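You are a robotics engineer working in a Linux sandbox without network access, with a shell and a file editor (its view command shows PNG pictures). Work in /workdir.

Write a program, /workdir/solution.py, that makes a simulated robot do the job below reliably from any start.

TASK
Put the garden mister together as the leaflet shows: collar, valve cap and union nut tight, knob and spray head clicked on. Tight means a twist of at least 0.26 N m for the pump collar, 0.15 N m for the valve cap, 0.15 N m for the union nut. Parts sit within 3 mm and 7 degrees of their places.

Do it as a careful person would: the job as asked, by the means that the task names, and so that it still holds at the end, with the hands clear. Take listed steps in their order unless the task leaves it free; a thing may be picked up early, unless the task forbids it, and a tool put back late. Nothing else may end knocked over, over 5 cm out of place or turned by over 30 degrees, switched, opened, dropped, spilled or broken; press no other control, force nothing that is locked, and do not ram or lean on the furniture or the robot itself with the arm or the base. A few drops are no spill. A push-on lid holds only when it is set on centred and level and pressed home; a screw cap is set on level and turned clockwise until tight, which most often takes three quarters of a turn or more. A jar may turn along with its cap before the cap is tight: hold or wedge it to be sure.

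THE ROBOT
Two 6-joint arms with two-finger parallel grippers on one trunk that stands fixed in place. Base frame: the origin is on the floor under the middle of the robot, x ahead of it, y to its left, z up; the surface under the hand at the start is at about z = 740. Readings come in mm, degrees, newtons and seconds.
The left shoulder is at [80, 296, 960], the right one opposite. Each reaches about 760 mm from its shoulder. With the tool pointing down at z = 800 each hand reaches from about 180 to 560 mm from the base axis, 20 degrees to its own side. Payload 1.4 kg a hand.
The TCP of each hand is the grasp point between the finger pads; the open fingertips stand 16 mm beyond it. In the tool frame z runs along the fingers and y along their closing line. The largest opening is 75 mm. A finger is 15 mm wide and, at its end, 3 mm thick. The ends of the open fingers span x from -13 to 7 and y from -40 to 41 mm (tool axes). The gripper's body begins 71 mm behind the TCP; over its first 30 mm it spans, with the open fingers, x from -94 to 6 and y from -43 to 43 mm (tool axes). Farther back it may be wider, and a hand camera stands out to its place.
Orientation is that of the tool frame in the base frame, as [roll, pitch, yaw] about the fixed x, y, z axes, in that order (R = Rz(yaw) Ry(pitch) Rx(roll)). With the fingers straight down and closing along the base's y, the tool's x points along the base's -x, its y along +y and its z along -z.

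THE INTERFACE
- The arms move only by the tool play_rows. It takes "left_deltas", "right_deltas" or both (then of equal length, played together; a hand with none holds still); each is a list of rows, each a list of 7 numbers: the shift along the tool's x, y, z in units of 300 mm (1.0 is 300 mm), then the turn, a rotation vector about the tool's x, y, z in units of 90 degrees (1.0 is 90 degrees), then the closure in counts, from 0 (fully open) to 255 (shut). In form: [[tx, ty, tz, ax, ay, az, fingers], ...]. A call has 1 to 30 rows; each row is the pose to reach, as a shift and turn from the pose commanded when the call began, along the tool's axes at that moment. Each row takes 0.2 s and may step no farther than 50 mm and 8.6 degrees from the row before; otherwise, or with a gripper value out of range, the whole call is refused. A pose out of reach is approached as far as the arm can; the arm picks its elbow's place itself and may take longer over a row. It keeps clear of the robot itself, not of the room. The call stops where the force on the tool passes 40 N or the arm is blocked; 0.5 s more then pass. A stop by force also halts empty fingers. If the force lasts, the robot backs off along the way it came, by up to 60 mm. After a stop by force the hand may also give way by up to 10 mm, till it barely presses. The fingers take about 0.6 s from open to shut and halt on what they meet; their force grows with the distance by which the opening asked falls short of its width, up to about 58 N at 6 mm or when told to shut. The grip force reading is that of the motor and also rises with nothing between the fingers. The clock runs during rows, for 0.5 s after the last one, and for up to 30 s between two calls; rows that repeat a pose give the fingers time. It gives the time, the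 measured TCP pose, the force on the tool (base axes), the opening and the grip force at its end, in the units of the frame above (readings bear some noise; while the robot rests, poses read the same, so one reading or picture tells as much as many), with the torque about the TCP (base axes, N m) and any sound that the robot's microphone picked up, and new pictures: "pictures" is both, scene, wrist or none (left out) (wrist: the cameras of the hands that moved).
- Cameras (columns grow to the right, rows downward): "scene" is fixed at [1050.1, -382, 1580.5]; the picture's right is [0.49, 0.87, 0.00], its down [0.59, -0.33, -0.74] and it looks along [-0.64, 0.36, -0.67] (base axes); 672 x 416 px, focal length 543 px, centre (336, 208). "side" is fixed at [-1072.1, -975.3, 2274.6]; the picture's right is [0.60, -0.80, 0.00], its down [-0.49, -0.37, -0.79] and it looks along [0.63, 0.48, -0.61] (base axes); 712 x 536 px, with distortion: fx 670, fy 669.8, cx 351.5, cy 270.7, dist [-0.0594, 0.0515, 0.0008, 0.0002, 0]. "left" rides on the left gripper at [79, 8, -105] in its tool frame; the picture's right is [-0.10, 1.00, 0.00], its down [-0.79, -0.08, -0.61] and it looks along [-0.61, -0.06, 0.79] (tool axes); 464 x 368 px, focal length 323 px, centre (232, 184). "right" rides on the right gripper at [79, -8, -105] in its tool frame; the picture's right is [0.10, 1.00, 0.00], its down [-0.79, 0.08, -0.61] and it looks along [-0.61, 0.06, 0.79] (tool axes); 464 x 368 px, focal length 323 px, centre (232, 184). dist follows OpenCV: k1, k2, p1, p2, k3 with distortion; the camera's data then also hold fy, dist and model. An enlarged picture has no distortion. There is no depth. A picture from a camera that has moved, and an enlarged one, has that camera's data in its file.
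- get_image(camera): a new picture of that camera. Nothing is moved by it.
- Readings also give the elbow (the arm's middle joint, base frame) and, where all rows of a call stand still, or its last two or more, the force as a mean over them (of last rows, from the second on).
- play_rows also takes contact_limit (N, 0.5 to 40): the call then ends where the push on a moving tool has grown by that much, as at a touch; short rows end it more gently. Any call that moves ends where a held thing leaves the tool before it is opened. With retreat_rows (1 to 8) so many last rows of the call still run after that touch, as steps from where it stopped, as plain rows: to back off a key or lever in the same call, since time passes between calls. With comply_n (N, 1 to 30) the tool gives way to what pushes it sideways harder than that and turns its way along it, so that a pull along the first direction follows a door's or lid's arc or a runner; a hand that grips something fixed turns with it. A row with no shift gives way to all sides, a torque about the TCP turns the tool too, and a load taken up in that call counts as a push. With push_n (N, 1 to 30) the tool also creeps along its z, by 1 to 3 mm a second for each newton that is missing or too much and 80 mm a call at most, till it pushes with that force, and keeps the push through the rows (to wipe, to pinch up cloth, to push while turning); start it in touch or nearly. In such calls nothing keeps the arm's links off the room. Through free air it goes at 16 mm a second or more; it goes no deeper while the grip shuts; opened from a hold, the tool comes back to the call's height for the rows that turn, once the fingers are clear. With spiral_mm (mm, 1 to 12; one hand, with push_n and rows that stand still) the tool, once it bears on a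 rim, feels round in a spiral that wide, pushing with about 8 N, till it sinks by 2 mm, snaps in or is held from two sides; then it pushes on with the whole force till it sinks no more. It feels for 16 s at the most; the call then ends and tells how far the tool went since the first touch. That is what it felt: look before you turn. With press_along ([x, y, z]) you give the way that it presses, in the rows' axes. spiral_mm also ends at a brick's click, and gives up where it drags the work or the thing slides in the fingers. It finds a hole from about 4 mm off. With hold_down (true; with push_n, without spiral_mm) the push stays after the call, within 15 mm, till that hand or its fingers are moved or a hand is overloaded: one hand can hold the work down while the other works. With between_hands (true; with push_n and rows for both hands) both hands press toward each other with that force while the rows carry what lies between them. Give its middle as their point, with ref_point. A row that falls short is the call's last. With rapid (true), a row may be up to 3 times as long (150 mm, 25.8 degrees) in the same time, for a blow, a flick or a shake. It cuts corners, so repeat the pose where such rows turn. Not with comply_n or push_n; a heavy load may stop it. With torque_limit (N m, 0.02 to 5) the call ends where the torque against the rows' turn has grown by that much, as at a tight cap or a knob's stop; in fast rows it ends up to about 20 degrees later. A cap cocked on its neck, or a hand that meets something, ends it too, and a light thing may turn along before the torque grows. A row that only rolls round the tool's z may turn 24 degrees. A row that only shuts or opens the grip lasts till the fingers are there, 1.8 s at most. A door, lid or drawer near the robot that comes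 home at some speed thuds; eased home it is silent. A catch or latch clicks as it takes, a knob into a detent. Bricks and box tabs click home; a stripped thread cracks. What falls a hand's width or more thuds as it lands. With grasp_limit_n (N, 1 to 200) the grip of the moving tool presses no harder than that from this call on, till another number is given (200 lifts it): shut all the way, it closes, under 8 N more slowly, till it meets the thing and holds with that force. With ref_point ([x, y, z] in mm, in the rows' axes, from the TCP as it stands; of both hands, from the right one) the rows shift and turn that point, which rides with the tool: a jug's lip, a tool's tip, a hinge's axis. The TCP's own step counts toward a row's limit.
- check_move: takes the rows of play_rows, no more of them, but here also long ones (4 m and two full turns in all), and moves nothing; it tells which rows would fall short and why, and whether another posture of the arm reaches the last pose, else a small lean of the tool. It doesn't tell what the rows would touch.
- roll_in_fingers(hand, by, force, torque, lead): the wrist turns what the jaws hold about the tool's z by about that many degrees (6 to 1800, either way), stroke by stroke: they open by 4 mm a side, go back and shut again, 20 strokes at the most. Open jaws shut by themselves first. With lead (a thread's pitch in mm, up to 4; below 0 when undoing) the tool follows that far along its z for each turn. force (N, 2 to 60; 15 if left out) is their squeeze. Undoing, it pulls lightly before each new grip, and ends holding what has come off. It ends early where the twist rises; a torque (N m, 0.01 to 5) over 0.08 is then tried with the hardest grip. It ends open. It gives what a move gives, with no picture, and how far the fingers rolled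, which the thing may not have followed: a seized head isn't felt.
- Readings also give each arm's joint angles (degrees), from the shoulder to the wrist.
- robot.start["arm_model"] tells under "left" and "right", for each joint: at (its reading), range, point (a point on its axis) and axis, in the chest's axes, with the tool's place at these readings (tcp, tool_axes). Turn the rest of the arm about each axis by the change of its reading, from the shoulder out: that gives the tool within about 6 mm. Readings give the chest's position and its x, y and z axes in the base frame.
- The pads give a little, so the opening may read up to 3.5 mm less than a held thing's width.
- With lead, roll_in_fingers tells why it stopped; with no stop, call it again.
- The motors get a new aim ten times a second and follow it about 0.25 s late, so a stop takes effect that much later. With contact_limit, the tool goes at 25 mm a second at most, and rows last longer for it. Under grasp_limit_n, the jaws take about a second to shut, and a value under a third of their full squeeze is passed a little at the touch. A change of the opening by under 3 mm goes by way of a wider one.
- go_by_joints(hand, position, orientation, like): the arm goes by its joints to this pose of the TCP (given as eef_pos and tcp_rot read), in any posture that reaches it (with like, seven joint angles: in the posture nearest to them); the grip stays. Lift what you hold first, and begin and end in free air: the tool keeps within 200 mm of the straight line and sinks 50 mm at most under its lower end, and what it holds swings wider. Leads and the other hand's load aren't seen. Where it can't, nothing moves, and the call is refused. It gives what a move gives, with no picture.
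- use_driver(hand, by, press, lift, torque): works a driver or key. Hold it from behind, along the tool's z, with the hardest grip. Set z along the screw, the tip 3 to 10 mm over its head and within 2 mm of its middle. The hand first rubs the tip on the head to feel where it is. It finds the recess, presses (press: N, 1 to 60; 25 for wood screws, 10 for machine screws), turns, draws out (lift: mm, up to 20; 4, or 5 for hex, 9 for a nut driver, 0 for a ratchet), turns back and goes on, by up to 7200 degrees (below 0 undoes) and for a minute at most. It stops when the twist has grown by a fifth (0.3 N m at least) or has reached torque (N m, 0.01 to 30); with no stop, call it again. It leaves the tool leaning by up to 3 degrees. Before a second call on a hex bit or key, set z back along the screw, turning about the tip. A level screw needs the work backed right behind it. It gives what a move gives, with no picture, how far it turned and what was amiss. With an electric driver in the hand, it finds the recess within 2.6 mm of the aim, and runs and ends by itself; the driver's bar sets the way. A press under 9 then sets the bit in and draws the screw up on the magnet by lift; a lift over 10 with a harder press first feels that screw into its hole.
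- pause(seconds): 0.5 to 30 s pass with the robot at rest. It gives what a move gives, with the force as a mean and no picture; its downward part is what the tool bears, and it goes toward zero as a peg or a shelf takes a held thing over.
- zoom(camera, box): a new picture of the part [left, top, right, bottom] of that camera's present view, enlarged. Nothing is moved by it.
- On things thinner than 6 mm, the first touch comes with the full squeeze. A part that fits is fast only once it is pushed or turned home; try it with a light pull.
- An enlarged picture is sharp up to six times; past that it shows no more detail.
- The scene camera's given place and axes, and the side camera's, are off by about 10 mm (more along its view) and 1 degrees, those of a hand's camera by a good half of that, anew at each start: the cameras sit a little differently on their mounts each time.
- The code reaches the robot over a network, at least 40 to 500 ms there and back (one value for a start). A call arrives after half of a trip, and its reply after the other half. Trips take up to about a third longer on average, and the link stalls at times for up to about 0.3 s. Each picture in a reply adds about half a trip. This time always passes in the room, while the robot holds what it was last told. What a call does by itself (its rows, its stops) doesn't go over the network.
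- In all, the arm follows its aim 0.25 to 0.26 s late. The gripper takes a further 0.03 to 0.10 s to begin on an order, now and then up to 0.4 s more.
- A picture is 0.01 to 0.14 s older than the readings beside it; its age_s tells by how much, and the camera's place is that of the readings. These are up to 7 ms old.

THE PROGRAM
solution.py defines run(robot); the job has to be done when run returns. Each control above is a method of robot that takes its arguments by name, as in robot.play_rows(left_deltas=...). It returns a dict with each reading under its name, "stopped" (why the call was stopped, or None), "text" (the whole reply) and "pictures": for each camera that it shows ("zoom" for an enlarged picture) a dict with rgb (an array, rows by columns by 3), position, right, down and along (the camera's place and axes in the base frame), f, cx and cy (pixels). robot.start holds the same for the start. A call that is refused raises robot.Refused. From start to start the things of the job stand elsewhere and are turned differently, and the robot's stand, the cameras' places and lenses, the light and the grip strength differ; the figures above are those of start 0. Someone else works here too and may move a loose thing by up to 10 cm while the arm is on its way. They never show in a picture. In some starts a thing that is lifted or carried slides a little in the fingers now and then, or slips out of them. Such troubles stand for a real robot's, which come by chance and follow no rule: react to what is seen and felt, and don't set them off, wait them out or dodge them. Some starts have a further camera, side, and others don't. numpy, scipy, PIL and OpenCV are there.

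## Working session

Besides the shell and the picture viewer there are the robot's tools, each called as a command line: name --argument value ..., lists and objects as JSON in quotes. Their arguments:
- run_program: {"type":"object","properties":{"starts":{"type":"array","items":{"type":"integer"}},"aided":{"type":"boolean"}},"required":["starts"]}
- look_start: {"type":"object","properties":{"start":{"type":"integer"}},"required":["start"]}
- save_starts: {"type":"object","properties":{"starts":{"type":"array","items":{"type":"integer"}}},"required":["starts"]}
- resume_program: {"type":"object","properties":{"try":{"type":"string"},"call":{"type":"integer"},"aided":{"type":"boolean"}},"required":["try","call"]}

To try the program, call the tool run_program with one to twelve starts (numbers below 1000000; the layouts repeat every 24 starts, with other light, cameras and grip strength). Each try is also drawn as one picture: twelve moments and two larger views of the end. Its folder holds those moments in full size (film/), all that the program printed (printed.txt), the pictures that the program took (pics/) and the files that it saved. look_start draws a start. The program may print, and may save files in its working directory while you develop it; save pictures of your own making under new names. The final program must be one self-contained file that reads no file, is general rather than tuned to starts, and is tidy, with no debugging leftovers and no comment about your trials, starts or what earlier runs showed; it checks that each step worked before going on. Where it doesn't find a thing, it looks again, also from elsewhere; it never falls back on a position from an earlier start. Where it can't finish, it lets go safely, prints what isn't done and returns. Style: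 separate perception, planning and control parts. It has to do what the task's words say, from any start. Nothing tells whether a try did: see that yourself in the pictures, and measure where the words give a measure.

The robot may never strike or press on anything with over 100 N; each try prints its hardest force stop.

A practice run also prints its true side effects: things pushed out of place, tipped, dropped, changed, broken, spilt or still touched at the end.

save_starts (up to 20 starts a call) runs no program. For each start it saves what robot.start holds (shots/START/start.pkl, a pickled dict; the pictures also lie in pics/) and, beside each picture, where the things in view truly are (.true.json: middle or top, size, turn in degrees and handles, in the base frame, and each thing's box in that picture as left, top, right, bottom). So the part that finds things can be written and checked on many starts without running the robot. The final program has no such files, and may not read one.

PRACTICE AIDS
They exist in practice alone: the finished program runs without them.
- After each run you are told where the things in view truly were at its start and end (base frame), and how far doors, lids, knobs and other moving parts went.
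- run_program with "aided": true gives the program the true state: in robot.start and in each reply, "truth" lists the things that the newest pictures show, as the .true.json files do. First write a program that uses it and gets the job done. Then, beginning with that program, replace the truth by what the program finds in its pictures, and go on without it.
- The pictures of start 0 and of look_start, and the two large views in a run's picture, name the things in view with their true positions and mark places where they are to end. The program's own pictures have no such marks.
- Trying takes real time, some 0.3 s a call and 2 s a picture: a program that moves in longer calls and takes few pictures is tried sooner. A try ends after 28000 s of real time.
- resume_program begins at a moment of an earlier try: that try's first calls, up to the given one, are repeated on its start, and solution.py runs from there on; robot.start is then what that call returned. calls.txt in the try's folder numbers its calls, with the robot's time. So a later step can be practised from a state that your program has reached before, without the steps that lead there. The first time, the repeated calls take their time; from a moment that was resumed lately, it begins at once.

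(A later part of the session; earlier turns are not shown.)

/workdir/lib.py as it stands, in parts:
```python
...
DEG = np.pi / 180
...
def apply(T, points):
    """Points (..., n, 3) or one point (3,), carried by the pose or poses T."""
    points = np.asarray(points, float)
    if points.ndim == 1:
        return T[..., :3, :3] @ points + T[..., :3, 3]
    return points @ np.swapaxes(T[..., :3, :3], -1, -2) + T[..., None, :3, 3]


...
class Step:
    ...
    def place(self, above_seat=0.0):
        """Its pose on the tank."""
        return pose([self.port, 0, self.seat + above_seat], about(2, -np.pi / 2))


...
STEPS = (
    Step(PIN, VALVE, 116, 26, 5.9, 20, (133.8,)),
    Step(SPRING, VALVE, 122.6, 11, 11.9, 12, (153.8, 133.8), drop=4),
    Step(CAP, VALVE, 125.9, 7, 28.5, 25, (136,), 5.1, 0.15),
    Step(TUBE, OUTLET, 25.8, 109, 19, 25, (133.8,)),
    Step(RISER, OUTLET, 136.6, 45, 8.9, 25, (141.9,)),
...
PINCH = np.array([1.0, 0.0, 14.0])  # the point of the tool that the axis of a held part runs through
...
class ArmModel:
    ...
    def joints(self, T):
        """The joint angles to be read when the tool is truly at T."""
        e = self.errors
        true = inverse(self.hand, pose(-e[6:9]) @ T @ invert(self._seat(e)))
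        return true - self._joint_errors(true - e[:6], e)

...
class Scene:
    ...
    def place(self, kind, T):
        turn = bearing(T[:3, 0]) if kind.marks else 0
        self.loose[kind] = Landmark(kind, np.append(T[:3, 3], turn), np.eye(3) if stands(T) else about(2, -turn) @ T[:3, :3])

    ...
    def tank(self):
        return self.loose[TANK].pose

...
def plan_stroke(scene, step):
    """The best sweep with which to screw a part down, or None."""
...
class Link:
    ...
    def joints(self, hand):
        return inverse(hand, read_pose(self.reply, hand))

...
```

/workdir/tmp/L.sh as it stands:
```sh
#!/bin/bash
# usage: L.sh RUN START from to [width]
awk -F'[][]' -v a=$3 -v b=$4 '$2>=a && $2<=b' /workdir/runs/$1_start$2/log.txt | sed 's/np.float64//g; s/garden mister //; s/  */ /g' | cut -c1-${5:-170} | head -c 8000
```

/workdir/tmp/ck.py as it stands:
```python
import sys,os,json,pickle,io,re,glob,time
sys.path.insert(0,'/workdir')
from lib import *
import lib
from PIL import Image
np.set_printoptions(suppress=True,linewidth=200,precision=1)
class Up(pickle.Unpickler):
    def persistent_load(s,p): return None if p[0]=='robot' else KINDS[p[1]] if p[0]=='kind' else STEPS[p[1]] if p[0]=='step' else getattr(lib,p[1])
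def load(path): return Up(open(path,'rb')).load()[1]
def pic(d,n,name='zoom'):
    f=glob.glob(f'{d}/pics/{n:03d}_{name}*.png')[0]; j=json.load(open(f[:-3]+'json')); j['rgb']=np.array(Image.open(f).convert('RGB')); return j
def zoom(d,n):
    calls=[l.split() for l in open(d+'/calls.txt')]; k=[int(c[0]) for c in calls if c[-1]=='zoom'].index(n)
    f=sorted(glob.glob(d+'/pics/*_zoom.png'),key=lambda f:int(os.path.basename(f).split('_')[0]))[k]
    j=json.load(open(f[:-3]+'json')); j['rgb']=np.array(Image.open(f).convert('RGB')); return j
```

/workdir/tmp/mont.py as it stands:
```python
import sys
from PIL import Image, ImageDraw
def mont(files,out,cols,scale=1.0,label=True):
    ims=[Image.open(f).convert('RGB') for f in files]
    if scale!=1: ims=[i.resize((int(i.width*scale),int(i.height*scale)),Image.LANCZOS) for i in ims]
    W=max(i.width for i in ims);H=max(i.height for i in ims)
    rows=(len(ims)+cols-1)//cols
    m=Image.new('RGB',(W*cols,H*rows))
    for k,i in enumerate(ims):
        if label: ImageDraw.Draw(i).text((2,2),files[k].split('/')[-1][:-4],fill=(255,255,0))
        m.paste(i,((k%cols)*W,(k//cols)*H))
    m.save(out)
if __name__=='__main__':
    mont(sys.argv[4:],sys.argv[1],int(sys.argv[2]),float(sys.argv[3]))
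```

```bash
cd /workdir; tmp/L.sh 038 7 56 76 200; sed -n 57,68p runs/038_start7/calls.txt | cut -c1-200; tmp/L.sh 038 7 168 240 150 | head -40; ls runs/038_start7/film
```

```text
[56] truth ('tank', ([532.0, 22.0, 811.0], [740.0, 882.0], -172.0, 0))
[56] STROKE left 55 -10 -30
[59] inspect right tank [514.8 19.2 740. ] 0.71/0.7 [3.1 2.4 3. ]
[65] truth
[65] HOLD right P-0.6 w 0.0 [-4.3 -0.5 25. ] ([532.0, 22.0, 811.0], -172.0) ([532.0, 22.0, 811.0], -172.0)
[67] inspect left tank [517.3 20.4 740. ] 0.57/1.0 [-2. -2. 0.]
[72] grip left 51.5 {'grasp_limit_n': 45.0} 44.0 [ 1.6 0.2 -1. ]
[73] twist 0.10 yaw 71 F [-0.9 0.3 1.7] [ 0.8 0.1 -2.5]
[74] twist 0.11 yaw 61 F [-0.4 0.9 2.8] [ 0.4 0.2 -3.6]
[74] turned 18 to go 17 [0.05, 0.06] idle 0.05 pin [-3.2 -0.4 26.2]
57 136.3 s play_rows
58 142.3 s play_rows
59 142.5 s zoom
60 144.9 s play_rows
61 146.0 s play_rows
62 147.2 s play_rows
63 148.3 s play_rows
64 150.1 s play_rows
65 150.4 s get_image
66 155.4 s play_rows
67 155.6 s zoom
68 158.4 s play_rows
[168] twist 0.12 yaw 61 F [ 0.1 -0.5 1.6] [ 1. -0.5 -2.9]
[168] turned 19 to go -135 [-0.0, 0.09, 0.03, 0.07] idle 0.05 pin [-4.3 -1.5 24.3]
[172] inspect left tank [527.2 21.1 740. ] 0.38/1.0 REJECT
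[173] inspect left tank [527.2 21.1 740. ] 0.43/1.0 REJECT
[174] inspect left tank [527.2 21.1 740. ] 0.45/1.0 REJECT
[174] TROUBLE the tank does not show where it was None
[181] ep.kind] = step.place(0.3); job.screwer.screw(step); peek(TANK)
[184] inspect left tank [527.2 21.1 740. ] 0.40/0.7 REJECT
[185] inspect left tank [527.2 21.1 740. ] 0.41/0.7 REJECT
[186] inspect left tank [527.2 21.1 740. ] 0.37/0.7 REJECT
[189] inspect right tank [527.2 21.1 740. ] 0.39/0.9 REJECT
[190] inspect right tank [527.2 21.1 740. ] 0.39/0.9 REJECT
[191] inspect right tank [527.2 21.1 740. ] 0.37/0.9 REJECT
[194] inspect left tank [570.7 63.5 740. ] 0.18/0.6 REJECT
[195] inspect left tank [570.7 63.5 740. ] 0.18/0.7 REJECT
[195] hint tank 0.45 [570.7 63.5 866. ] tilt 0 -> None
[196] inspect left tank [468.1 22.7 740. ] 0.11/0.7 REJECT
[197] inspect left tank [468.1 22.7 740. ] 0.12/0.7 REJECT
[197] hint tank 0.39 [468.1 22.7 866. ] tilt 0 -> None
[198] inspect left tank [629.6 66.2 740. ] 0.16/1.0 REJECT
[199] inspect left tank [629.6 66.2 740. ] 0.14/1.0 REJECT
[199] hint tank 0.42 [629.6 66.2 866. ] tilt 0 -> None
[203] inspect right tank [456.1 -28.2 740. ] 0.15/0.6 REJECT
[204] inspect right tank [456.1 -28.2 740. ] 0.17/0.6 REJECT
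[204] hint tank 0.45 [456.1 -28.2 866. ] tilt 0 -> None
[205] inspect right tank [627.1 -26.2 740. ] 0.18/1.0 REJECT
[206] inspect right tank [627.1 -26.2 740. ] 0.18/1.0 REJECT
[206] hint tank 0.45 [627.1 -26.2 866. ] tilt 0 -> None
[207] inspect right tank [423.2 89.3 740. ] 0.21/0.7 REJECT
[208] inspect right tank [423.2 89.3 740. ] 0.21/0.7 REJECT
[208] hint tank 0.51 [423.2 89.3 866. ] tilt 0 -> None
[211] inspect left tank [522.3 24.5 740. ] 0.60/0.8 [-0.4 -1.3 0.4]
[212] inspect left tank [522.3 24.5 740. ] 0.56/0.8 [-0.3 -1.4 0.3]
[212] hint tank 0.83 [522.3 24.5 866. ] tilt 0 -> ((0.6), array([521.9, 23.7, 866.4]), 0)
[212] SEARCH ['tank'] missing [] 21 calls 24s true ([491.0, 12.0, 811.0], [740.0, 882.0], 21.0, 0)
[212] ===== valve pin ('right', 50, 0, -2.0, True) at [ 387.2 -328.4 763. ] tilt 0 true ([378.0, -329.0, 763.0], [744.0, 782.0], -33.0, 0) 1s
[214] inspect right valve pin [ 387.2 -328.4 744.1] 0.77/1.0 [ 5.6 -2.4 0.5]
[216] inspect right valve pin [ 392.7 -330.8 744.6] 0.78/1.0 [ 0.4 1.9 -0.3]
[221] grip right 5.1 {'grasp_limit_n': 20} 22.4 [ 0.3 -0.2 0. ]
[223] load valve pin 0.69/0.7 0.71/0.7 [-1.8 0.1 1.6] [-0.2 -1.6 0.2] w 5.1 true ([378.0, -329.0, 792.0], [773.0, 811.0], -33.0, 1)
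00_0s.png
01_28s.png
02_96s.png
03_127s.png
04_177s.png
05_220s.png
06_311s.png
07_393s.png
08_552s.png
09_663s.png
10_860s.png
11_868s.png
```

```bash
cd /workdir; rm -f tmp/v.png; python3 tmp/mont.py tmp/v.png 2 1 runs/038_start7/film/04_177s.png runs/038_start7/film/05_220s.png runs/038_start7/ov/0059_*.jpg runs/038_start7/ov/0067_*.jpg; cd tmp; python3 - <<'EOF'
from ck import *
J=load('../runs/038_start7/ck_survey.pkl'); scene=J.scene
scene.fitted.update({s.kind: s.place() for s in STEPS[:6]})
st=replace(STEPS[10], width=51.6, low=-3.5)
r=plan_stroke(scene,st); h=r.holding; print(h.hand, apply(h.tool,PINCH), scene.arms[h.hand].joints(scene.tank@h.tool)/DEG)
EOF
```

```text
right [-71.   27.  124.3] [18.7 57.9 57.5 28.8 51.2 47.8]
```

View /workdir/tmp/v.png

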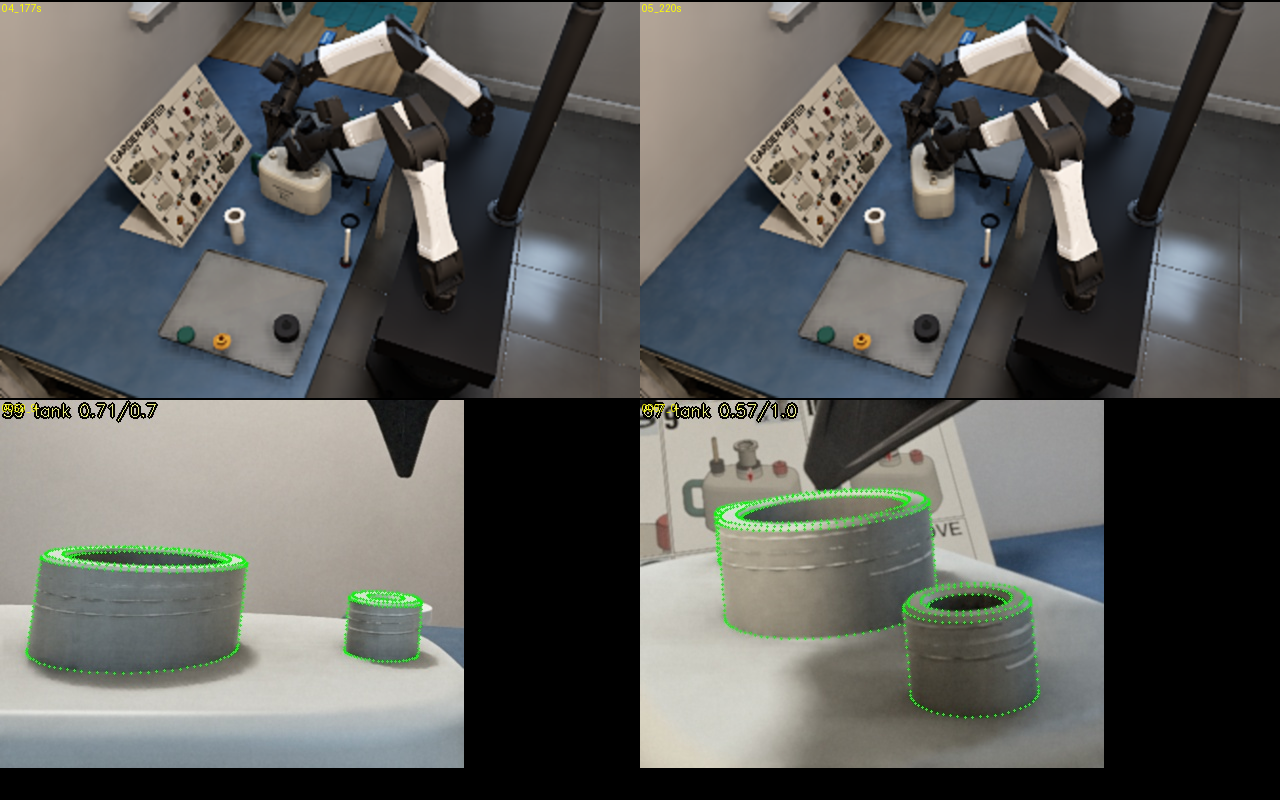

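```bash
cd /workdir; for s in 2 5; do echo "--- $s"; grep -E "TROUBLE|!!" runs/036_start$s/log.txt | grep -v "changed by as much" | cut -c1-260 | tail -14; done; python3 - <<'EOF'
import pickle,glob
d=pickle.load(open(sorted(glob.glob('shots/*/start.pkl'))[0],'rb'))
m=d['arm_model']['left']; print([j['range'] for j in (m['joints'] if isinstance(m,dict) else m)])
EOF
```

```text
--- 2
[1239] TROUBLE the hand slid off the tank ([485.0, -50.0, 886.0], [871.0, 901.0], 153.0, 0)
[1290] TROUBLE the hand slid off the tank ([484.0, -45.0, 886.0], [871.0, 901.0], 112.0, 0)
[1568] TROUBLE the tank does not show where it was ([484.0, -45.0, 886.0], [871.0, 901.0], 112.0, 0)
[1568] TROUBLE the pump collar could not be fitted ([484.0, -45.0, 886.0], [871.0, 901.0], 112.0, 0)
[1610] TROUBLE the spray head and the tank do not show as expected ([542.0, -5.0, 987.0], [971.0, 1002.0], -150.0, 1)
[1753] TROUBLE the spray head and the tank do not show as expected ([538.0, -6.0, 970.0], [955.0, 985.0], -153.0, 0)
[1887] TROUBLE the spray head and the tank do not show as expected ([541.0, -7.0, 988.0], [973.0, 1004.0], -152.0, 0)
[2025] TROUBLE the spray head and the tank do not show as expected ([535.0, -3.0, 973.0], [958.0, 988.0], -151.0, 0)
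[2159] TROUBLE the spray head and the tank do not show as expected ([542.0, -8.0, 989.0], [974.0, 1005.0], -151.0, 0)
[2291] TROUBLE the spray head and the tank do not show as expected ([540.0, -9.0, 986.0], [971.0, 1002.0], -151.0, 1)
[2423] TROUBLE the spray head and the tank do not show as expected ([538.0, -9.0, 984.0], [968.0, 999.0], -151.0, 1)
[2563] TROUBLE the spray head and the tank do not show as expected ([538.0, -10.0, 985.0], [969.0, 1000.0], -151.0, 1)
[2700] TROUBLE the spray head and the tank do not show as expected ([539.0, -10.0, 986.0], [971.0, 1002.0], -151.0, 1)
[2701] TROUBLE the spray head could not be fitted ([539.0, -10.0, 986.0], [971.0, 1002.0], -151.0, 1)
--- 5
[1635] TROUBLE the right arm was stopped on its way ([591.0, -13.0, 912.0], [907.0, 916.0], 11.0, 0)
[1637]   !! None ['right hand out of reach, approached as far as the arm can: row 2 (row 2: joint 3, 4 at its end (1 is at the shoulder); short by 19.0 mm and 3.0 degree', 'stops so far: 2, the hardest at 88 N']
[1637] TROUBLE the right arm was stopped on its way ([591.0, -13.0, 912.0], [907.0, 916.0], 11.0, 0)
[1639]   !! None ['right hand out of reach, approached as far as the arm can: row 2 (row 2: joint 3, 4 at its end (1 is at the shoulder); short by 20.0 mm and 3.0 degree', 'stops so far: 2, the hardest at 88 N']
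[1639] TROUBLE the right arm was stopped on its way ([591.0, -13.0, 912.0], [907.0, 916.0], 11.0, 0)
[1641]   !! None ['right hand out of reach, approached as far as the arm can: row 2 (row 2: joint 3, 4 at its end (1 is at the shoulder); short by 16.0 mm and 3.0 degree', 'stops so far: 2, the hardest at 88 N']
[1641] TROUBLE the right arm was stopped on its way ([591.0, -13.0, 912.0], [907.0, 916.0], 11.0, 0)
[1643]   !! None ['right hand out of reach, approached as far as the arm can: row 3 (row 3: joint 3 at its end (1 is at the shoulder); short by 21.0 mm and 4.0 degrees)', 'stops so far: 2, the hardest at 88 N']
[1643] TROUBLE the right arm was stopped on its way ([591.0, -13.0, 912.0], [907.0, 916.0], 11.0, 0)
[1645]   !! None ['right hand out of reach, approached as far as the arm can: row 3 (row 3: joint 3 at its end (1 is at the shoulder); short by 10.0 mm and 2.0 degrees)', 'stops so far: 2, the hardest at 88 N']
[1645] TROUBLE the right arm was stopped on its way ([591.0, -13.0, 912.0], [907.0, 916.0], 11.0, 0)
[1645] TROUBLE the neck seal could not be fitted ([591.0, -13.0, 912.0], [907.0, 916.0], 11.0, 0)
[1656]   !! None ['right hand out of reach, approached as far as the arm can: row 2 (row 2: joint 3, 4 at its end (1 is at the shoulder); short by 16.0 mm and 2.0 degree', 'stops so far: 2, the hardest at 88 N']
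[1656] TROUBLE the right arm was stopped on its way ([492.0, 78.0, 744.0], [740.0, 749.0], 26.0, 0)Traceback (most recent call last):
  File "<stdin>", line 3, in <module>
KeyError: 'joints'
```

```bash
cd /workdir; cat src/i_carry.py
```

```text
# ======================================================================================
# Planning: how to carry a part to the mister, if need be by way of the table
# ======================================================================================

SPINS = pose(np.zeros((len(YAWS), 3)), about(2, YAWS))
PUTTING_SPOTS = box(np.arange(320, 621, 20), np.arange(-480, 481, 20), (0,))


@dataclass(eq=False)
class Hold:
    """A way to have a part between the fingers: tool poses in the part's axes, all around it."""

    hand: str
    tools: np.ndarray
    width: float
    tilt: int = 0  # of the fingers to the part's axis, in degrees


@lru_cache(maxsize=None)
def holds_across(step, rest_deg, height, width):
    """Holds with a level closing line, at that far from the foot of a part that rests at some tilt."""
    T = step.kind.tilted(rest_deg * DEG)
    point = apply(T, height * UP)
    return [Hold(hand, SPINS @ invert(T) @ grasp_poses(point, max(-5, 0.6 - point[2]), yaw, lean * DEG, aside), width,
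                 (lean + side * rest_deg + 180) % 360 - 180)
            for lean in range(-30 if rest_deg else 0, 76, 5) for yaw, side in ((0, 1), (np.pi, -1))[:1 + (0 < rest_deg < 170)]
            for hand in HANDS for aside in {step.wall, -step.wall}]


def sections(step):
    """Heights and widths at which a part can be taken just to be moved."""
    points, top = step.kind.shape.surface(1.5), step.kind.height
    heights = [] if step.wall else np.linspace(4, top - 6, min(int(top / 5), 8))
    return [(step.low + 5, step.width)] + [(z, 2 * points[abs(points[:, 2] - z) < 3.5, 0].max()) for z in heights]


@dataclass
class Taking:
    """How to take a loose part, and whether it can go to the mister in that grip."""

    hand: str
    tool: np.ndarray  # in the part's axes
    width: float
    opening: float
    score: float
    final: bool


@dataclass
class Load:
    """A part in a hand."""

    kind: Kind
    grip: np.ndarray  # its pose in the tool's axes
    width: float
    final: bool
    slid: bool = False


@dataclass
class Raking:
    """Shut fingers that bear on the far rim of a part and draw it nearer."""

    hand: str
    tool: np.ndarray  # in the part's axes
    pull: np.ndarray
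    score: float


def lifting_height(scene, step, T):
    """How far a part at T has to rise to come free of its socket or of the mister."""
    if scene.floor(T[:3, 3]) > TRAY_Z:
        return hovering_height(scene, step) - T[2, 3] + step.kind.clearing(tilt_of(T), 0)
    return 45 if step.kind is TUBE else 30


class CarryPlanner:
    """Scores are given for each of a hold's tool poses."""

    def __init__(self, scene, step):
        self.scene, self.step, self.kind, self.room = scene, step, step.kind, Room(scene, without=[step.kind])
        self.seat = scene.tank @ step.place(step.set_on + step.drop)
        self.footprints = cKDTree(self.room.points[:, :2])
        self.mister_scores = {}

    def on_mister(self, hold, least_gap=1.5):
        if hold not in self.mister_scores:
            tools, rise = self.seat @ hold.tools, (hovering_height(self.scene, self.step) - self.seat[2, 3]) * UP
            paths = np.stack([tools, shifted(tools, rise / 2), shifted(tools, rise), backed(tools, 20), backed(tools)], 1)
            self.mister_scores[hold] = ease(self.room, solids_of(hold.hand, hold.width + 9), paths, least_gap)
        return self.mister_scores[hold]

    def on_table(self, hold, T, opening, wanted=True):
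        tools, solids = T @ hold.tools, solids_of(hold.hand, opening)
        lift = shifted(tools, lifting_height(self.scene, self.step, T) * UP)
        paths = np.stack([tools, backed(tools, 15), backed(tools, 40), backed(tools), lift], 1)
        scores = np.full(len(tools), -np.inf)
        clear = wanted & (solids.fingertips(tools) > T[2, 3] - self.kind.clearing(tilt_of(T), 0) - 0.8)
        if clear.any():
            scores[clear] = ease(self.room, solids, paths[clear], stretch=True)
        return scores

    def fits(self, hold, opening, index):
        """Whether the open fingers pass the part and the closing ones meet it only where they should. A nozzle may be nudged."""
        points = apply(invert(hold.tools[index]), self.kind.cloud)
        wide = points[abs(points[:, 1]) > hold.width / 2 + (np.inf if self.step.wall else 3.5 if self.kind.marks else 1.2)]
        return solids_of(hold.hand, opening).gap(points) > 1 and solids_of(hold.hand, 0).gap(wide * [1, 0, 1] + [0, 1, 0]) > 2.5

    def takings(self, hold, T, onward):
        """The openings with which a part at T can be taken, each with its scores, which add to those of the way onward."""
        for room, cost in ((16, 0), (9, 0.7)):
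            opening = min(hold.width + room, FULL_OPENING)
            scores = self.on_table(hold, T, opening, np.isfinite(onward)) - cost
            for i in np.flatnonzero(np.isfinite(scores)):
                scores[i] = scores[i] if self.fits(hold, opening, i) else -np.inf
            if np.isfinite(scores).any():
                yield opening, scores + onward
                if scores.max() > -0.7:
                    return

    def best_taking(self, T, places, final):
        """The nearer a hold is to one from above, the better it serves on the mister or to set a fallen part upright."""
        rest_deg, best = 0 if stands(T) else round(tilt_of(T) / DEG), None
        holds = [(abs(hold.tilt - 15) / (30 if final else 8) if rest_deg else hold.tilt / 30 + 0.3 * (place != places[0]), hold)
                 for place in places for hold in holds_across(self.step, rest_deg, *place) if not final or abs(hold.tilt - 5) < 86]
        for cost, hold in sorted(holds, key=lambda pair: pair[0]):
            if best and best.score > -cost:
                break
            onward = self.on_mister(hold) - cost if final else np.array([-cost])
            if onward.max() <= (best.score if best else -np.inf):
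                continue
            for opening, scores in self.takings(hold, T, onward if self.kind.marks else onward.max()):
                if scores.max() > (best.score if best else -np.inf):
                    best = Taking(hold.hand, hold.tools[scores.argmax()], hold.width, opening, scores.max(), final)
        return best

    def direct(self, T):
        """The best way to take a part at T that also serves on the mister, or None. A lying spray head is taken below its nozzle."""
        return self.best_taking(T, [(5 if self.kind is HEAD and not stands(T) else self.step.low + 5, self.step.width)], True)

    def anyhow(self, T):
        """The best way to take a part at T at all, or None."""
        return self.best_taking(T, sections(self.step), False)

    def raking(self, T):
        """The best way to draw a part nearer that no hand can take, or None. The hand lies on its side to reach farther."""
        points, options = apply(T, self.kind.shape.surface(1.5)), []
        for hand in HANDS:
            for aside in np.array([0, 15, -15, 30, -30]) * DEG:
                yaw = bearing(points.mean(0) - arm_base(hand)) + aside
                out = heading(yaw)
                free = [self.footprints.query((points[::9] - way * out)[:, :2])[0].min() > 3 for way in range(10, 71, 10)]
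                way = 10 * (free + [False]).index(False)
                rim = points[(points @ (UP + 0.35 * out)).argmax()]
                for short, lean, side in product(np.arange(0, self.kind.radius, 5), range(44, 77, 3), (-1, 1)) if way > 10 else ():
                    R = hand_rotation(yaw, lean * DEG) @ about(2, side * np.pi / 2)
                    tool = pose(rim - short * out - R @ [0, -3.9 * np.sign(R[2, 1]), 11], R)
                    options.append(Raking(hand, tool, -way * out, way / 15 - short / 2 - lean / 10 - 3 * abs(aside)))
        for raking in options:
            ends = np.array([raking.tool, shifted(raking.tool, raking.pull)])
            path = np.concatenate([ends, shifted(ends, 15 * UP), [backed(shifted(ends[0], 15 * UP))]])
            raking.score += 0.3 * ease(self.room, solids_of(raking.hand, 0), path[None], stretch=True)[0]
        best = max(options, key=lambda raking: raking.score, default=None)
        return replace(best, tool=invert(T) @ best.tool) if best and np.isfinite(best.score) else None

    def placing(self, hand, load):
        """The pose on the mister to which a held part is best brought, or None."""
        hold = Hold(hand, (SPINS if not self.kind.marks else pose()[None]) @ invert(load.grip), load.width)
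        scores = self.on_mister(hold, -1)
        return self.seat @ hold.tools[scores.argmax()] @ load.grip if np.isfinite(scores).any() else None

    def spots(self, hand):
        """Free places on the table: a few in easy reach of that hand and of both, and more from all over."""
        spots = PUTTING_SPOTS[self.scene.overhang(PUTTING_SPOTS) < -15 - self.kind.radius]
        free = self.footprints.query(spots[:, :2])[0] - self.kind.radius
        spots, room = spots[free >= 14], np.minimum(free[free >= 14], 70)
        reaches = {h: np.linalg.norm((spots - arm_base(h))[:, :2], axis=1) for h in HANDS}
        handy = list({(room - 0.3 * np.max([abs(reaches[h] - reach) for h in hands], 0)).argmax() for hands, reach in (
            ([hand], 470), ([hand], 570), (HANDS, 470), ([hand], 370), (HANDS, 570), ([hand], 630))})
        more = []
        for i in np.argsort(-room, kind="stable"):
            if reaches[hand][i] < 660 and np.linalg.norm(spots[handy + more] - spots[i], axis=1).min() > 45:
                more.append(i)
        return [[pose(spot + self.scene.floor(spot) * UP) for spot in spots[chosen]] for chosen in (handy, more)]

    def releases(self, hand, load, opening):
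        """For each way to rest, the nearest attitude in which the hand can let the part go: (cost, attitude, rest)."""
        kind, solids, spin, found = self.kind, solids_of(hand, opening), np.pi / 2 - bearing(load.grip[1]), {}
        for tilt in sorted(filter(kind.surely_settles, range(-179, 181)), key=lambda tilt: abs(abs(tilt) - kind.settles(tilt))):
            attitude, rest = kind.tilted(tilt * DEG, spin), np.sign(tilt) * kind.settles(tilt)
            tool = attitude @ invert(load.grip)
            if rest not in found and solids.lowest(tool) > 2 and solids.fingertips(tool) > -0.7:
                found[rest] = abs(tilt - rest) / 6 + abs(rest) / 10, attitude, kind.tilted(rest * DEG, spin)
        return found.values()

    def settings(self, hand, load, spots):
        """Yields ways to put a held part down at some spots: (score, pose when let go, pose at rest)."""
        opening = min(load.width + 12, FULL_OPENING)
        for (cost, attitude, rest), spot in product(self.releases(hand, load, opening), spots):
            scores = self.on_table(Hold(hand, SPINS @ attitude @ invert(load.grip), load.width), spot, opening)
            while np.isfinite(scores).any():
                i = scores.argmax()
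                place = spot @ SPINS[i]
                if self.footprints.query(apply(place @ rest, self.kind.cloud)[:, :2])[0].min() > 8:
                    yield scores[i] - cost, place @ attitude, place @ rest
                scores[abs(wrap(YAWS - YAWS[i])) < (np.inf if stands(rest) and not self.kind.marks else 28 * DEG)] = -np.inf

    def putting_down(self, hand, load):
        """The pose on the table in which a held part is best let go for a new grip, or None."""
        best_total, best, dead_end = -np.inf, None, -50
        for spots in self.spots(hand):
            for score, release, rest in sorted(self.settings(hand, load, spots), key=lambda setting: -setting[0])[:24]:
                if score - 1.5 > best_total:
                    onward = self.direct(rest)
                    total = score + (onward.score if onward else dead_end)
                    best_total, best = (total, release) if total > best_total else (best_total, best)
            if best_total > dead_end:
                break
        return best


def plan_taking(scene, step, choosy):
    """A taking or raking for a loose part, or None. If choosy, a part is rather put down once than carried awkwardly."""
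    planner, T = CarryPlanner(scene, step), scene.loose[step.kind].pose
    direct = planner.direct(T)
    if direct and (direct.score > -4.5 or not choosy or not step.kind.surely_settles(0)):
        return direct
    relay = planner.anyhow(T)
    return relay if relay and (not direct or relay.score > direct.score + 2.5) else direct or planner.raking(T)
```

```bash
cd /workdir; tmp/L.sh 036 2 1560 1612 230; tmp/L.sh 036 2 1725 1753 230; python3 - <<'EOF'
import pickle,glob
d=pickle.load(open(sorted(glob.glob('shots/*/start.pkl'))[0],'rb'))
m=d['arm_model']['left']; print(str(m)[:900])
EOF
```

```text
[1561] inspect right tank [493.3 -54.4 740. ] 0.40/0.5 REJECT
[1562] inspect right tank [493.3 -54.4 740. ] 0.46/0.5 REJECT
[1563] inspect right tank [493.3 -54.4 740. ] 0.47/0.6 REJECT
[1563] SEAT pump collar 0.47/0.6 None true -0.3 0 
[1566] inspect left tank [493.3 -54.4 740. ] 0.34/0.9 REJECT
[1567] inspect left tank [493.3 -54.4 740. ] 0.39/0.9 REJECT
[1568] inspect left tank [493.3 -54.4 740. ] 0.41/0.9 REJECT
[1568] TROUBLE the tank does not show where it was ([484.0, -45.0, 886.0], [871.0, 901.0], 112.0, 0)
[1568] TROUBLE the pump collar could not be fitted ([484.0, -45.0, 886.0], [871.0, 901.0], 112.0, 0)
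[1568] FAILED pump collar y", line 2859, in <lambda>
[1568] checkpoint fail_collar
[1568] ===== spray head ('right', 0, 0, -0.3, False) at [ 549.4 -431.2 758.7] tilt 0 true ([537.0, -416.0, 759.0], [744.0, 774.0], -157.0, 0) 3s
[1570] inspect right spray head [ 549.4 -431.2 743.9] 0.82/1.0 [ 1.3 -1.2 0.5]
[1572] inspect right spray head [ 550.7 -432.4 744.3] 0.79/1.0 [-0.2 0.1 -0.4]
[1578] grip right 21.0 {'grasp_limit_n': 40} 34.8 [-0.5 1.1 1.8]
[1580] load spray head 0.65/0.5 0.74/0.6 [-0.6 -0.2 0.6] [-0. 0.7 10.8] w 21.0 true ([538.0, -415.0, 786.0], [771.0, 802.0], -167.0, 1)
[1580] PUTDOWN right [360. 60. 740.] tilt 0
[1584] load spray head 0.74/0.6 0.73/0.6 [-0.2 0. -0. ] [0. 0.1 0.1] w 21.0 true ([347.0, 74.0, 782.0], [767.0, 797.0], -171.0, 0)
[1589] !! stopped in row 4 (right hand): the force on the tool changed by as much as was asked; the commanded pose now lies on the row's line, as far along as the tool got []
[1592] inspect right spray head [360. 60. 740.] 0.71/1.0 [0.4 0.3 4.2]
[1592] ===== spray head ('left', 45, 0, -2.1, True) at [360.4 61.3 755.1] tilt 0 true ([351.0, 77.0, 755.0], [740.0, 770.0], -171.0, 0) 1s
[1595] inspect left spray head [360.4 61.3 740.2] 0.71/1.0 [-2.8 1.1 0.8]
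[1597] inspect left spray head [357.6 62.5 741.1] 0.67/1.0 [-0.2 0.2 -0.4]
[1603] grip left 20.8 {'grasp_limit_n': 40} 34.7 [0.4 0.9 0.3]
[1605] load spray head 0.67/0.9 0.67/0.9 [0.1 0. 0.4] [-0. -0.5 -0. ] w 20.8 true ([350.0, 77.0, 783.0], [768.0, 798.0], -171.0, 0)
[1607] WATCH spray head ['left', 'right'] None
[1608] load spray head 0.64/0.9 0.63/0.9 [-0. -0.1 0.3] [ 0.2 -0.1 -0.1] w 20.8 true ([542.0, -5.0, 987.0], [971.0, 1002.0], -150.0, 1)
[1610] align None left 0.37/0.1 0.66/0.9 MISS right 0.30/0.1 0.75/0.7 MISS [ 1. -0.8 -1.8 0.1 0. 0.1] [-1. 0.8 1.8 -0.1 -0. -0.1] [-0.8 -0.3 -0.3 -0.1 -0.1 -0.1]
[1610] align None left 0.37/0.1 0.65/0.9 MISS right 0.30/0.1 0.75/0.7 MISS [ 1. -0.8 -1.8 0.1 0. 0.1] [-1. 0.8 1.8 -0.1 -0. -0.1] [-0.7 -0.4 -0.3 -0.2 -0.1 6.7]
[1610] align None left 0.37/0.1 0.65/0.9 MISS right 0.30/0.1 0.75/0.7 MISS [ 1. -0.8 -1.8 0.1 0. -0. ] [-1. 0.8 1.8 -0.1 -0. 0. ] [-0.8 -0.2 -0.3 -0.1 -0.1 -6.9]
[1610] align None left 0.37/0.1 0.60/0.9 MISS right 0.30/0.1 0.75/0.7 MISS [ 1. -0.9 -1.8 0.1 0. 0.2] [-1. 0.9 1.8 -0.1 -0. -0.2] [-0.7 -0.6 -0.3 -0.2 -0.1 13.5]
[1610] align None left 0.37/0.1 0.57/0.9 MISS right 0.30/0.1 0.75/0.7 MISS [ 0.9 -0.7 -1.8 0.2 0. -0.3] [-0.9 0.7 1.8 -0.2 -0. 0.3] [ -1. -0.2 -0.3 -0. -0.1 -13. ]
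[1610] TROUBLE the spray head and the tank do not show as expected ([542.0, -5.0, 987.0], [971.0, 1002.0], -150.0, 1)
[1725] inspect right tank [ 481.6 -119.7 740. ] 0.18/0.6 REJECT
[1726] inspect right tank [ 481.6 -119.7 740. ] 0.17/0.6 REJECT
[1726] hint tank 0.47 [ 481.6 -119.7 866. ] tilt 0 -> None
[1729] inspect right tank [ 543.6 -601.2 740. ] 0.08/0.7 REJECT
[1730] inspect right tank [ 543.6 -601.2 740. ] 0.09/0.7 REJECT
[1730] hint tank 0.47 [ 543.6 -601.2 866. ] tilt 0 -> None
[1731] inspect right tank [ 766. -716.6 740. ] 0.06/0.9 REJECT
[1732] inspect right tank [ 766. -716.6 740. ] 0.05/0.8 REJECT
[1732] hint tank 0.48 [ 766. -716.6 866. ] tilt 0 -> None
[1733] inspect right tank [ 698.3 -670.9 740. ] 0.06/0.8 REJECT
[1734] inspect right tank [ 698.3 -670.9 740. ] 0.06/0.8 REJECT
[1734] hint tank 0.43 [ 698.3 -670.9 866. ] tilt 0 -> None
[1737] inspect right tank [ 261.1 -648.4 740. ] 0.15/0.5 REJECT
[1738] inspect right tank [ 261.1 -648.4 740. ] 0.15/0.5 REJECT
[1738] hint tank 0.39 [ 261.1 -648.4 866. ] tilt 0 -> None
[1739] inspect right tank [ 697.1 -652.5 740. ] 0.06/0.5 REJECT
[1740] inspect right tank [ 697.1 -652.5 740. ] 0.06/0.5 REJECT
[1740] hint tank 0.43 [ 697.1 -652.5 866. ] tilt 0 -> None
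[1741] inspect right tank [ 612.5 -608.1 740. ] 0.07/0.6 REJECT
[1742] inspect right tank [ 612.5 -608.1 740. ] 0.07/0.6 REJECT
[1742] hint tank 0.41 [ 612.5 -608.1 866. ] tilt 0 -> None
[1742] SEARCH ['tank'] missing ['tank'] 126 calls 240s true ([510.0, -50.0, 811.0], [740.0, 882.0], 169.0, 0)
[1743] load spray head 0.65/0.9 0.66/0.9 [-0.1 -0. 0. ] [-0.7 -0.6 -0.6] w 20.8 true ([541.0, -6.0, 985.0], [970.0, 1000.0], -149.0, 0)
[1745] WATCH spray head ['left', 'right'] None
[1746] load spray head 0.64/0.9 0.63/0.9 [-0.2 -0. 0. ] [-0.2 -0. -0.1] w 20.8 true ([539.0, -8.0, 986.0], [971.0, 1001.0], -151.0, 0)
[1748] align None left 0.40/0.1 0.66/0.9 right 0.29/0.1 0.77/0.7 MISS [ 0.7 -3.5 -3.1 -0. 0.3 2. ] [-1.3 -2.8 0.5 -0.2 -0.1 0.8] [-0.2 -0.1 -0. -0.1 -0.3 -0.1]
[1748] align None left 0.40/0.1 0.65/0.9 right 0.29/0.1 0.78/0.7 MISS [ 0.7 -3.5 -3.1 -0. 0.3 2.1] [-1.2 -2.9 0.5 -0.2 -0.1 0.7] [-0.3 -0.2 -0.1 -0.2 -0.2 6.7]
[1748] align None left 0.40/0.1 0.65/0.9 right 0.29/0.1 0.77/0.7 MISS [ 0.7 -3.5 -3.1 -0. 0.3 2. ] [-1.3 -2.8 0.6 -0.2 -0.1 0.9] [-0.2 -0.1 -0. -0.1 -0.3 -6.8]
[1748] align None left 0.40/0.1 0.61/0.9 right 0.29/0.1 0.78/0.7 MISS [ 0.7 -3.5 -3.1 -0. 0.3 2.1] [-1.2 -2.9 0.5 -0.2 -0.1 0.6] [-0.3 -0.3 -0.1 -0.3 -0.2 13.4]
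[1748] align None left 0.40/0.1 0.61/0.9 right 0.29/0.1 0.76/0.7 MISS [ 0.7 -3.5 -3.1 -0. 0.3 2. ] [-1.3 -2.8 0.6 -0.2 -0.1 0.9] [ -0.1 -0. -0. -0. -0.3 -13.6]
[1753] align 956.7 left 0.16/0.1 0.65/0.9 MISS right 0.25/0.1 0.72/0.7 MISS [ 0.9 -3.7 -3.2 -0.3 0.5 1.7] [-0.5 -1.5 1. 0.1 -0.2 1.4] [-0.5 -0.1 -0.3 0. -0.5 -0.1]
[1753] TROUBLE the spray head and the tank do not show as expected ([538.0, -6.0, 970.0], [955.0, 985.0], -153.0, 0)
{'at': [12.13, 8.09, 0.0, 88.8, 82.91, 89.74, 11.83], 'range': [[-148.0, 173.0], [-88.0, 118.0], [0.0, 0.0], [2.0, 175.0], [-88.0, 88.0], [2.0, 178.0], [-118.0, 118.0]], 'point': [[60.0, 300.0, -40.9], [79.5, 295.8, 0.0], [79.5, 295.8, 0.0], [115.9, 288.0, 261.4], [360.7, 235.3, 291.6], [399.6, 227.0, 217.7], [361.0, 235.1, 182.3]], 'axis': [[0.0, 0.0, -1.0], [0.2102, 0.9777, 0.0], [0.0, 0.0, 0.0], [0.2102, 0.9777, 0.0], [0.2102, 0.9777, 0.0], [0.9777, -0.2102, 0.0037], [-0.0026, 0.0052, 1.0]], 'slides': [False, False, False, False, False, False, False], 'tcp': [317.4, 234.7, 51.2], 'tool_axes': [[-1.0, 0.0052, -0.0027], [0.0053, 1.0, -0.0052], [0.0026, -0.0052, -1.0]]}
```

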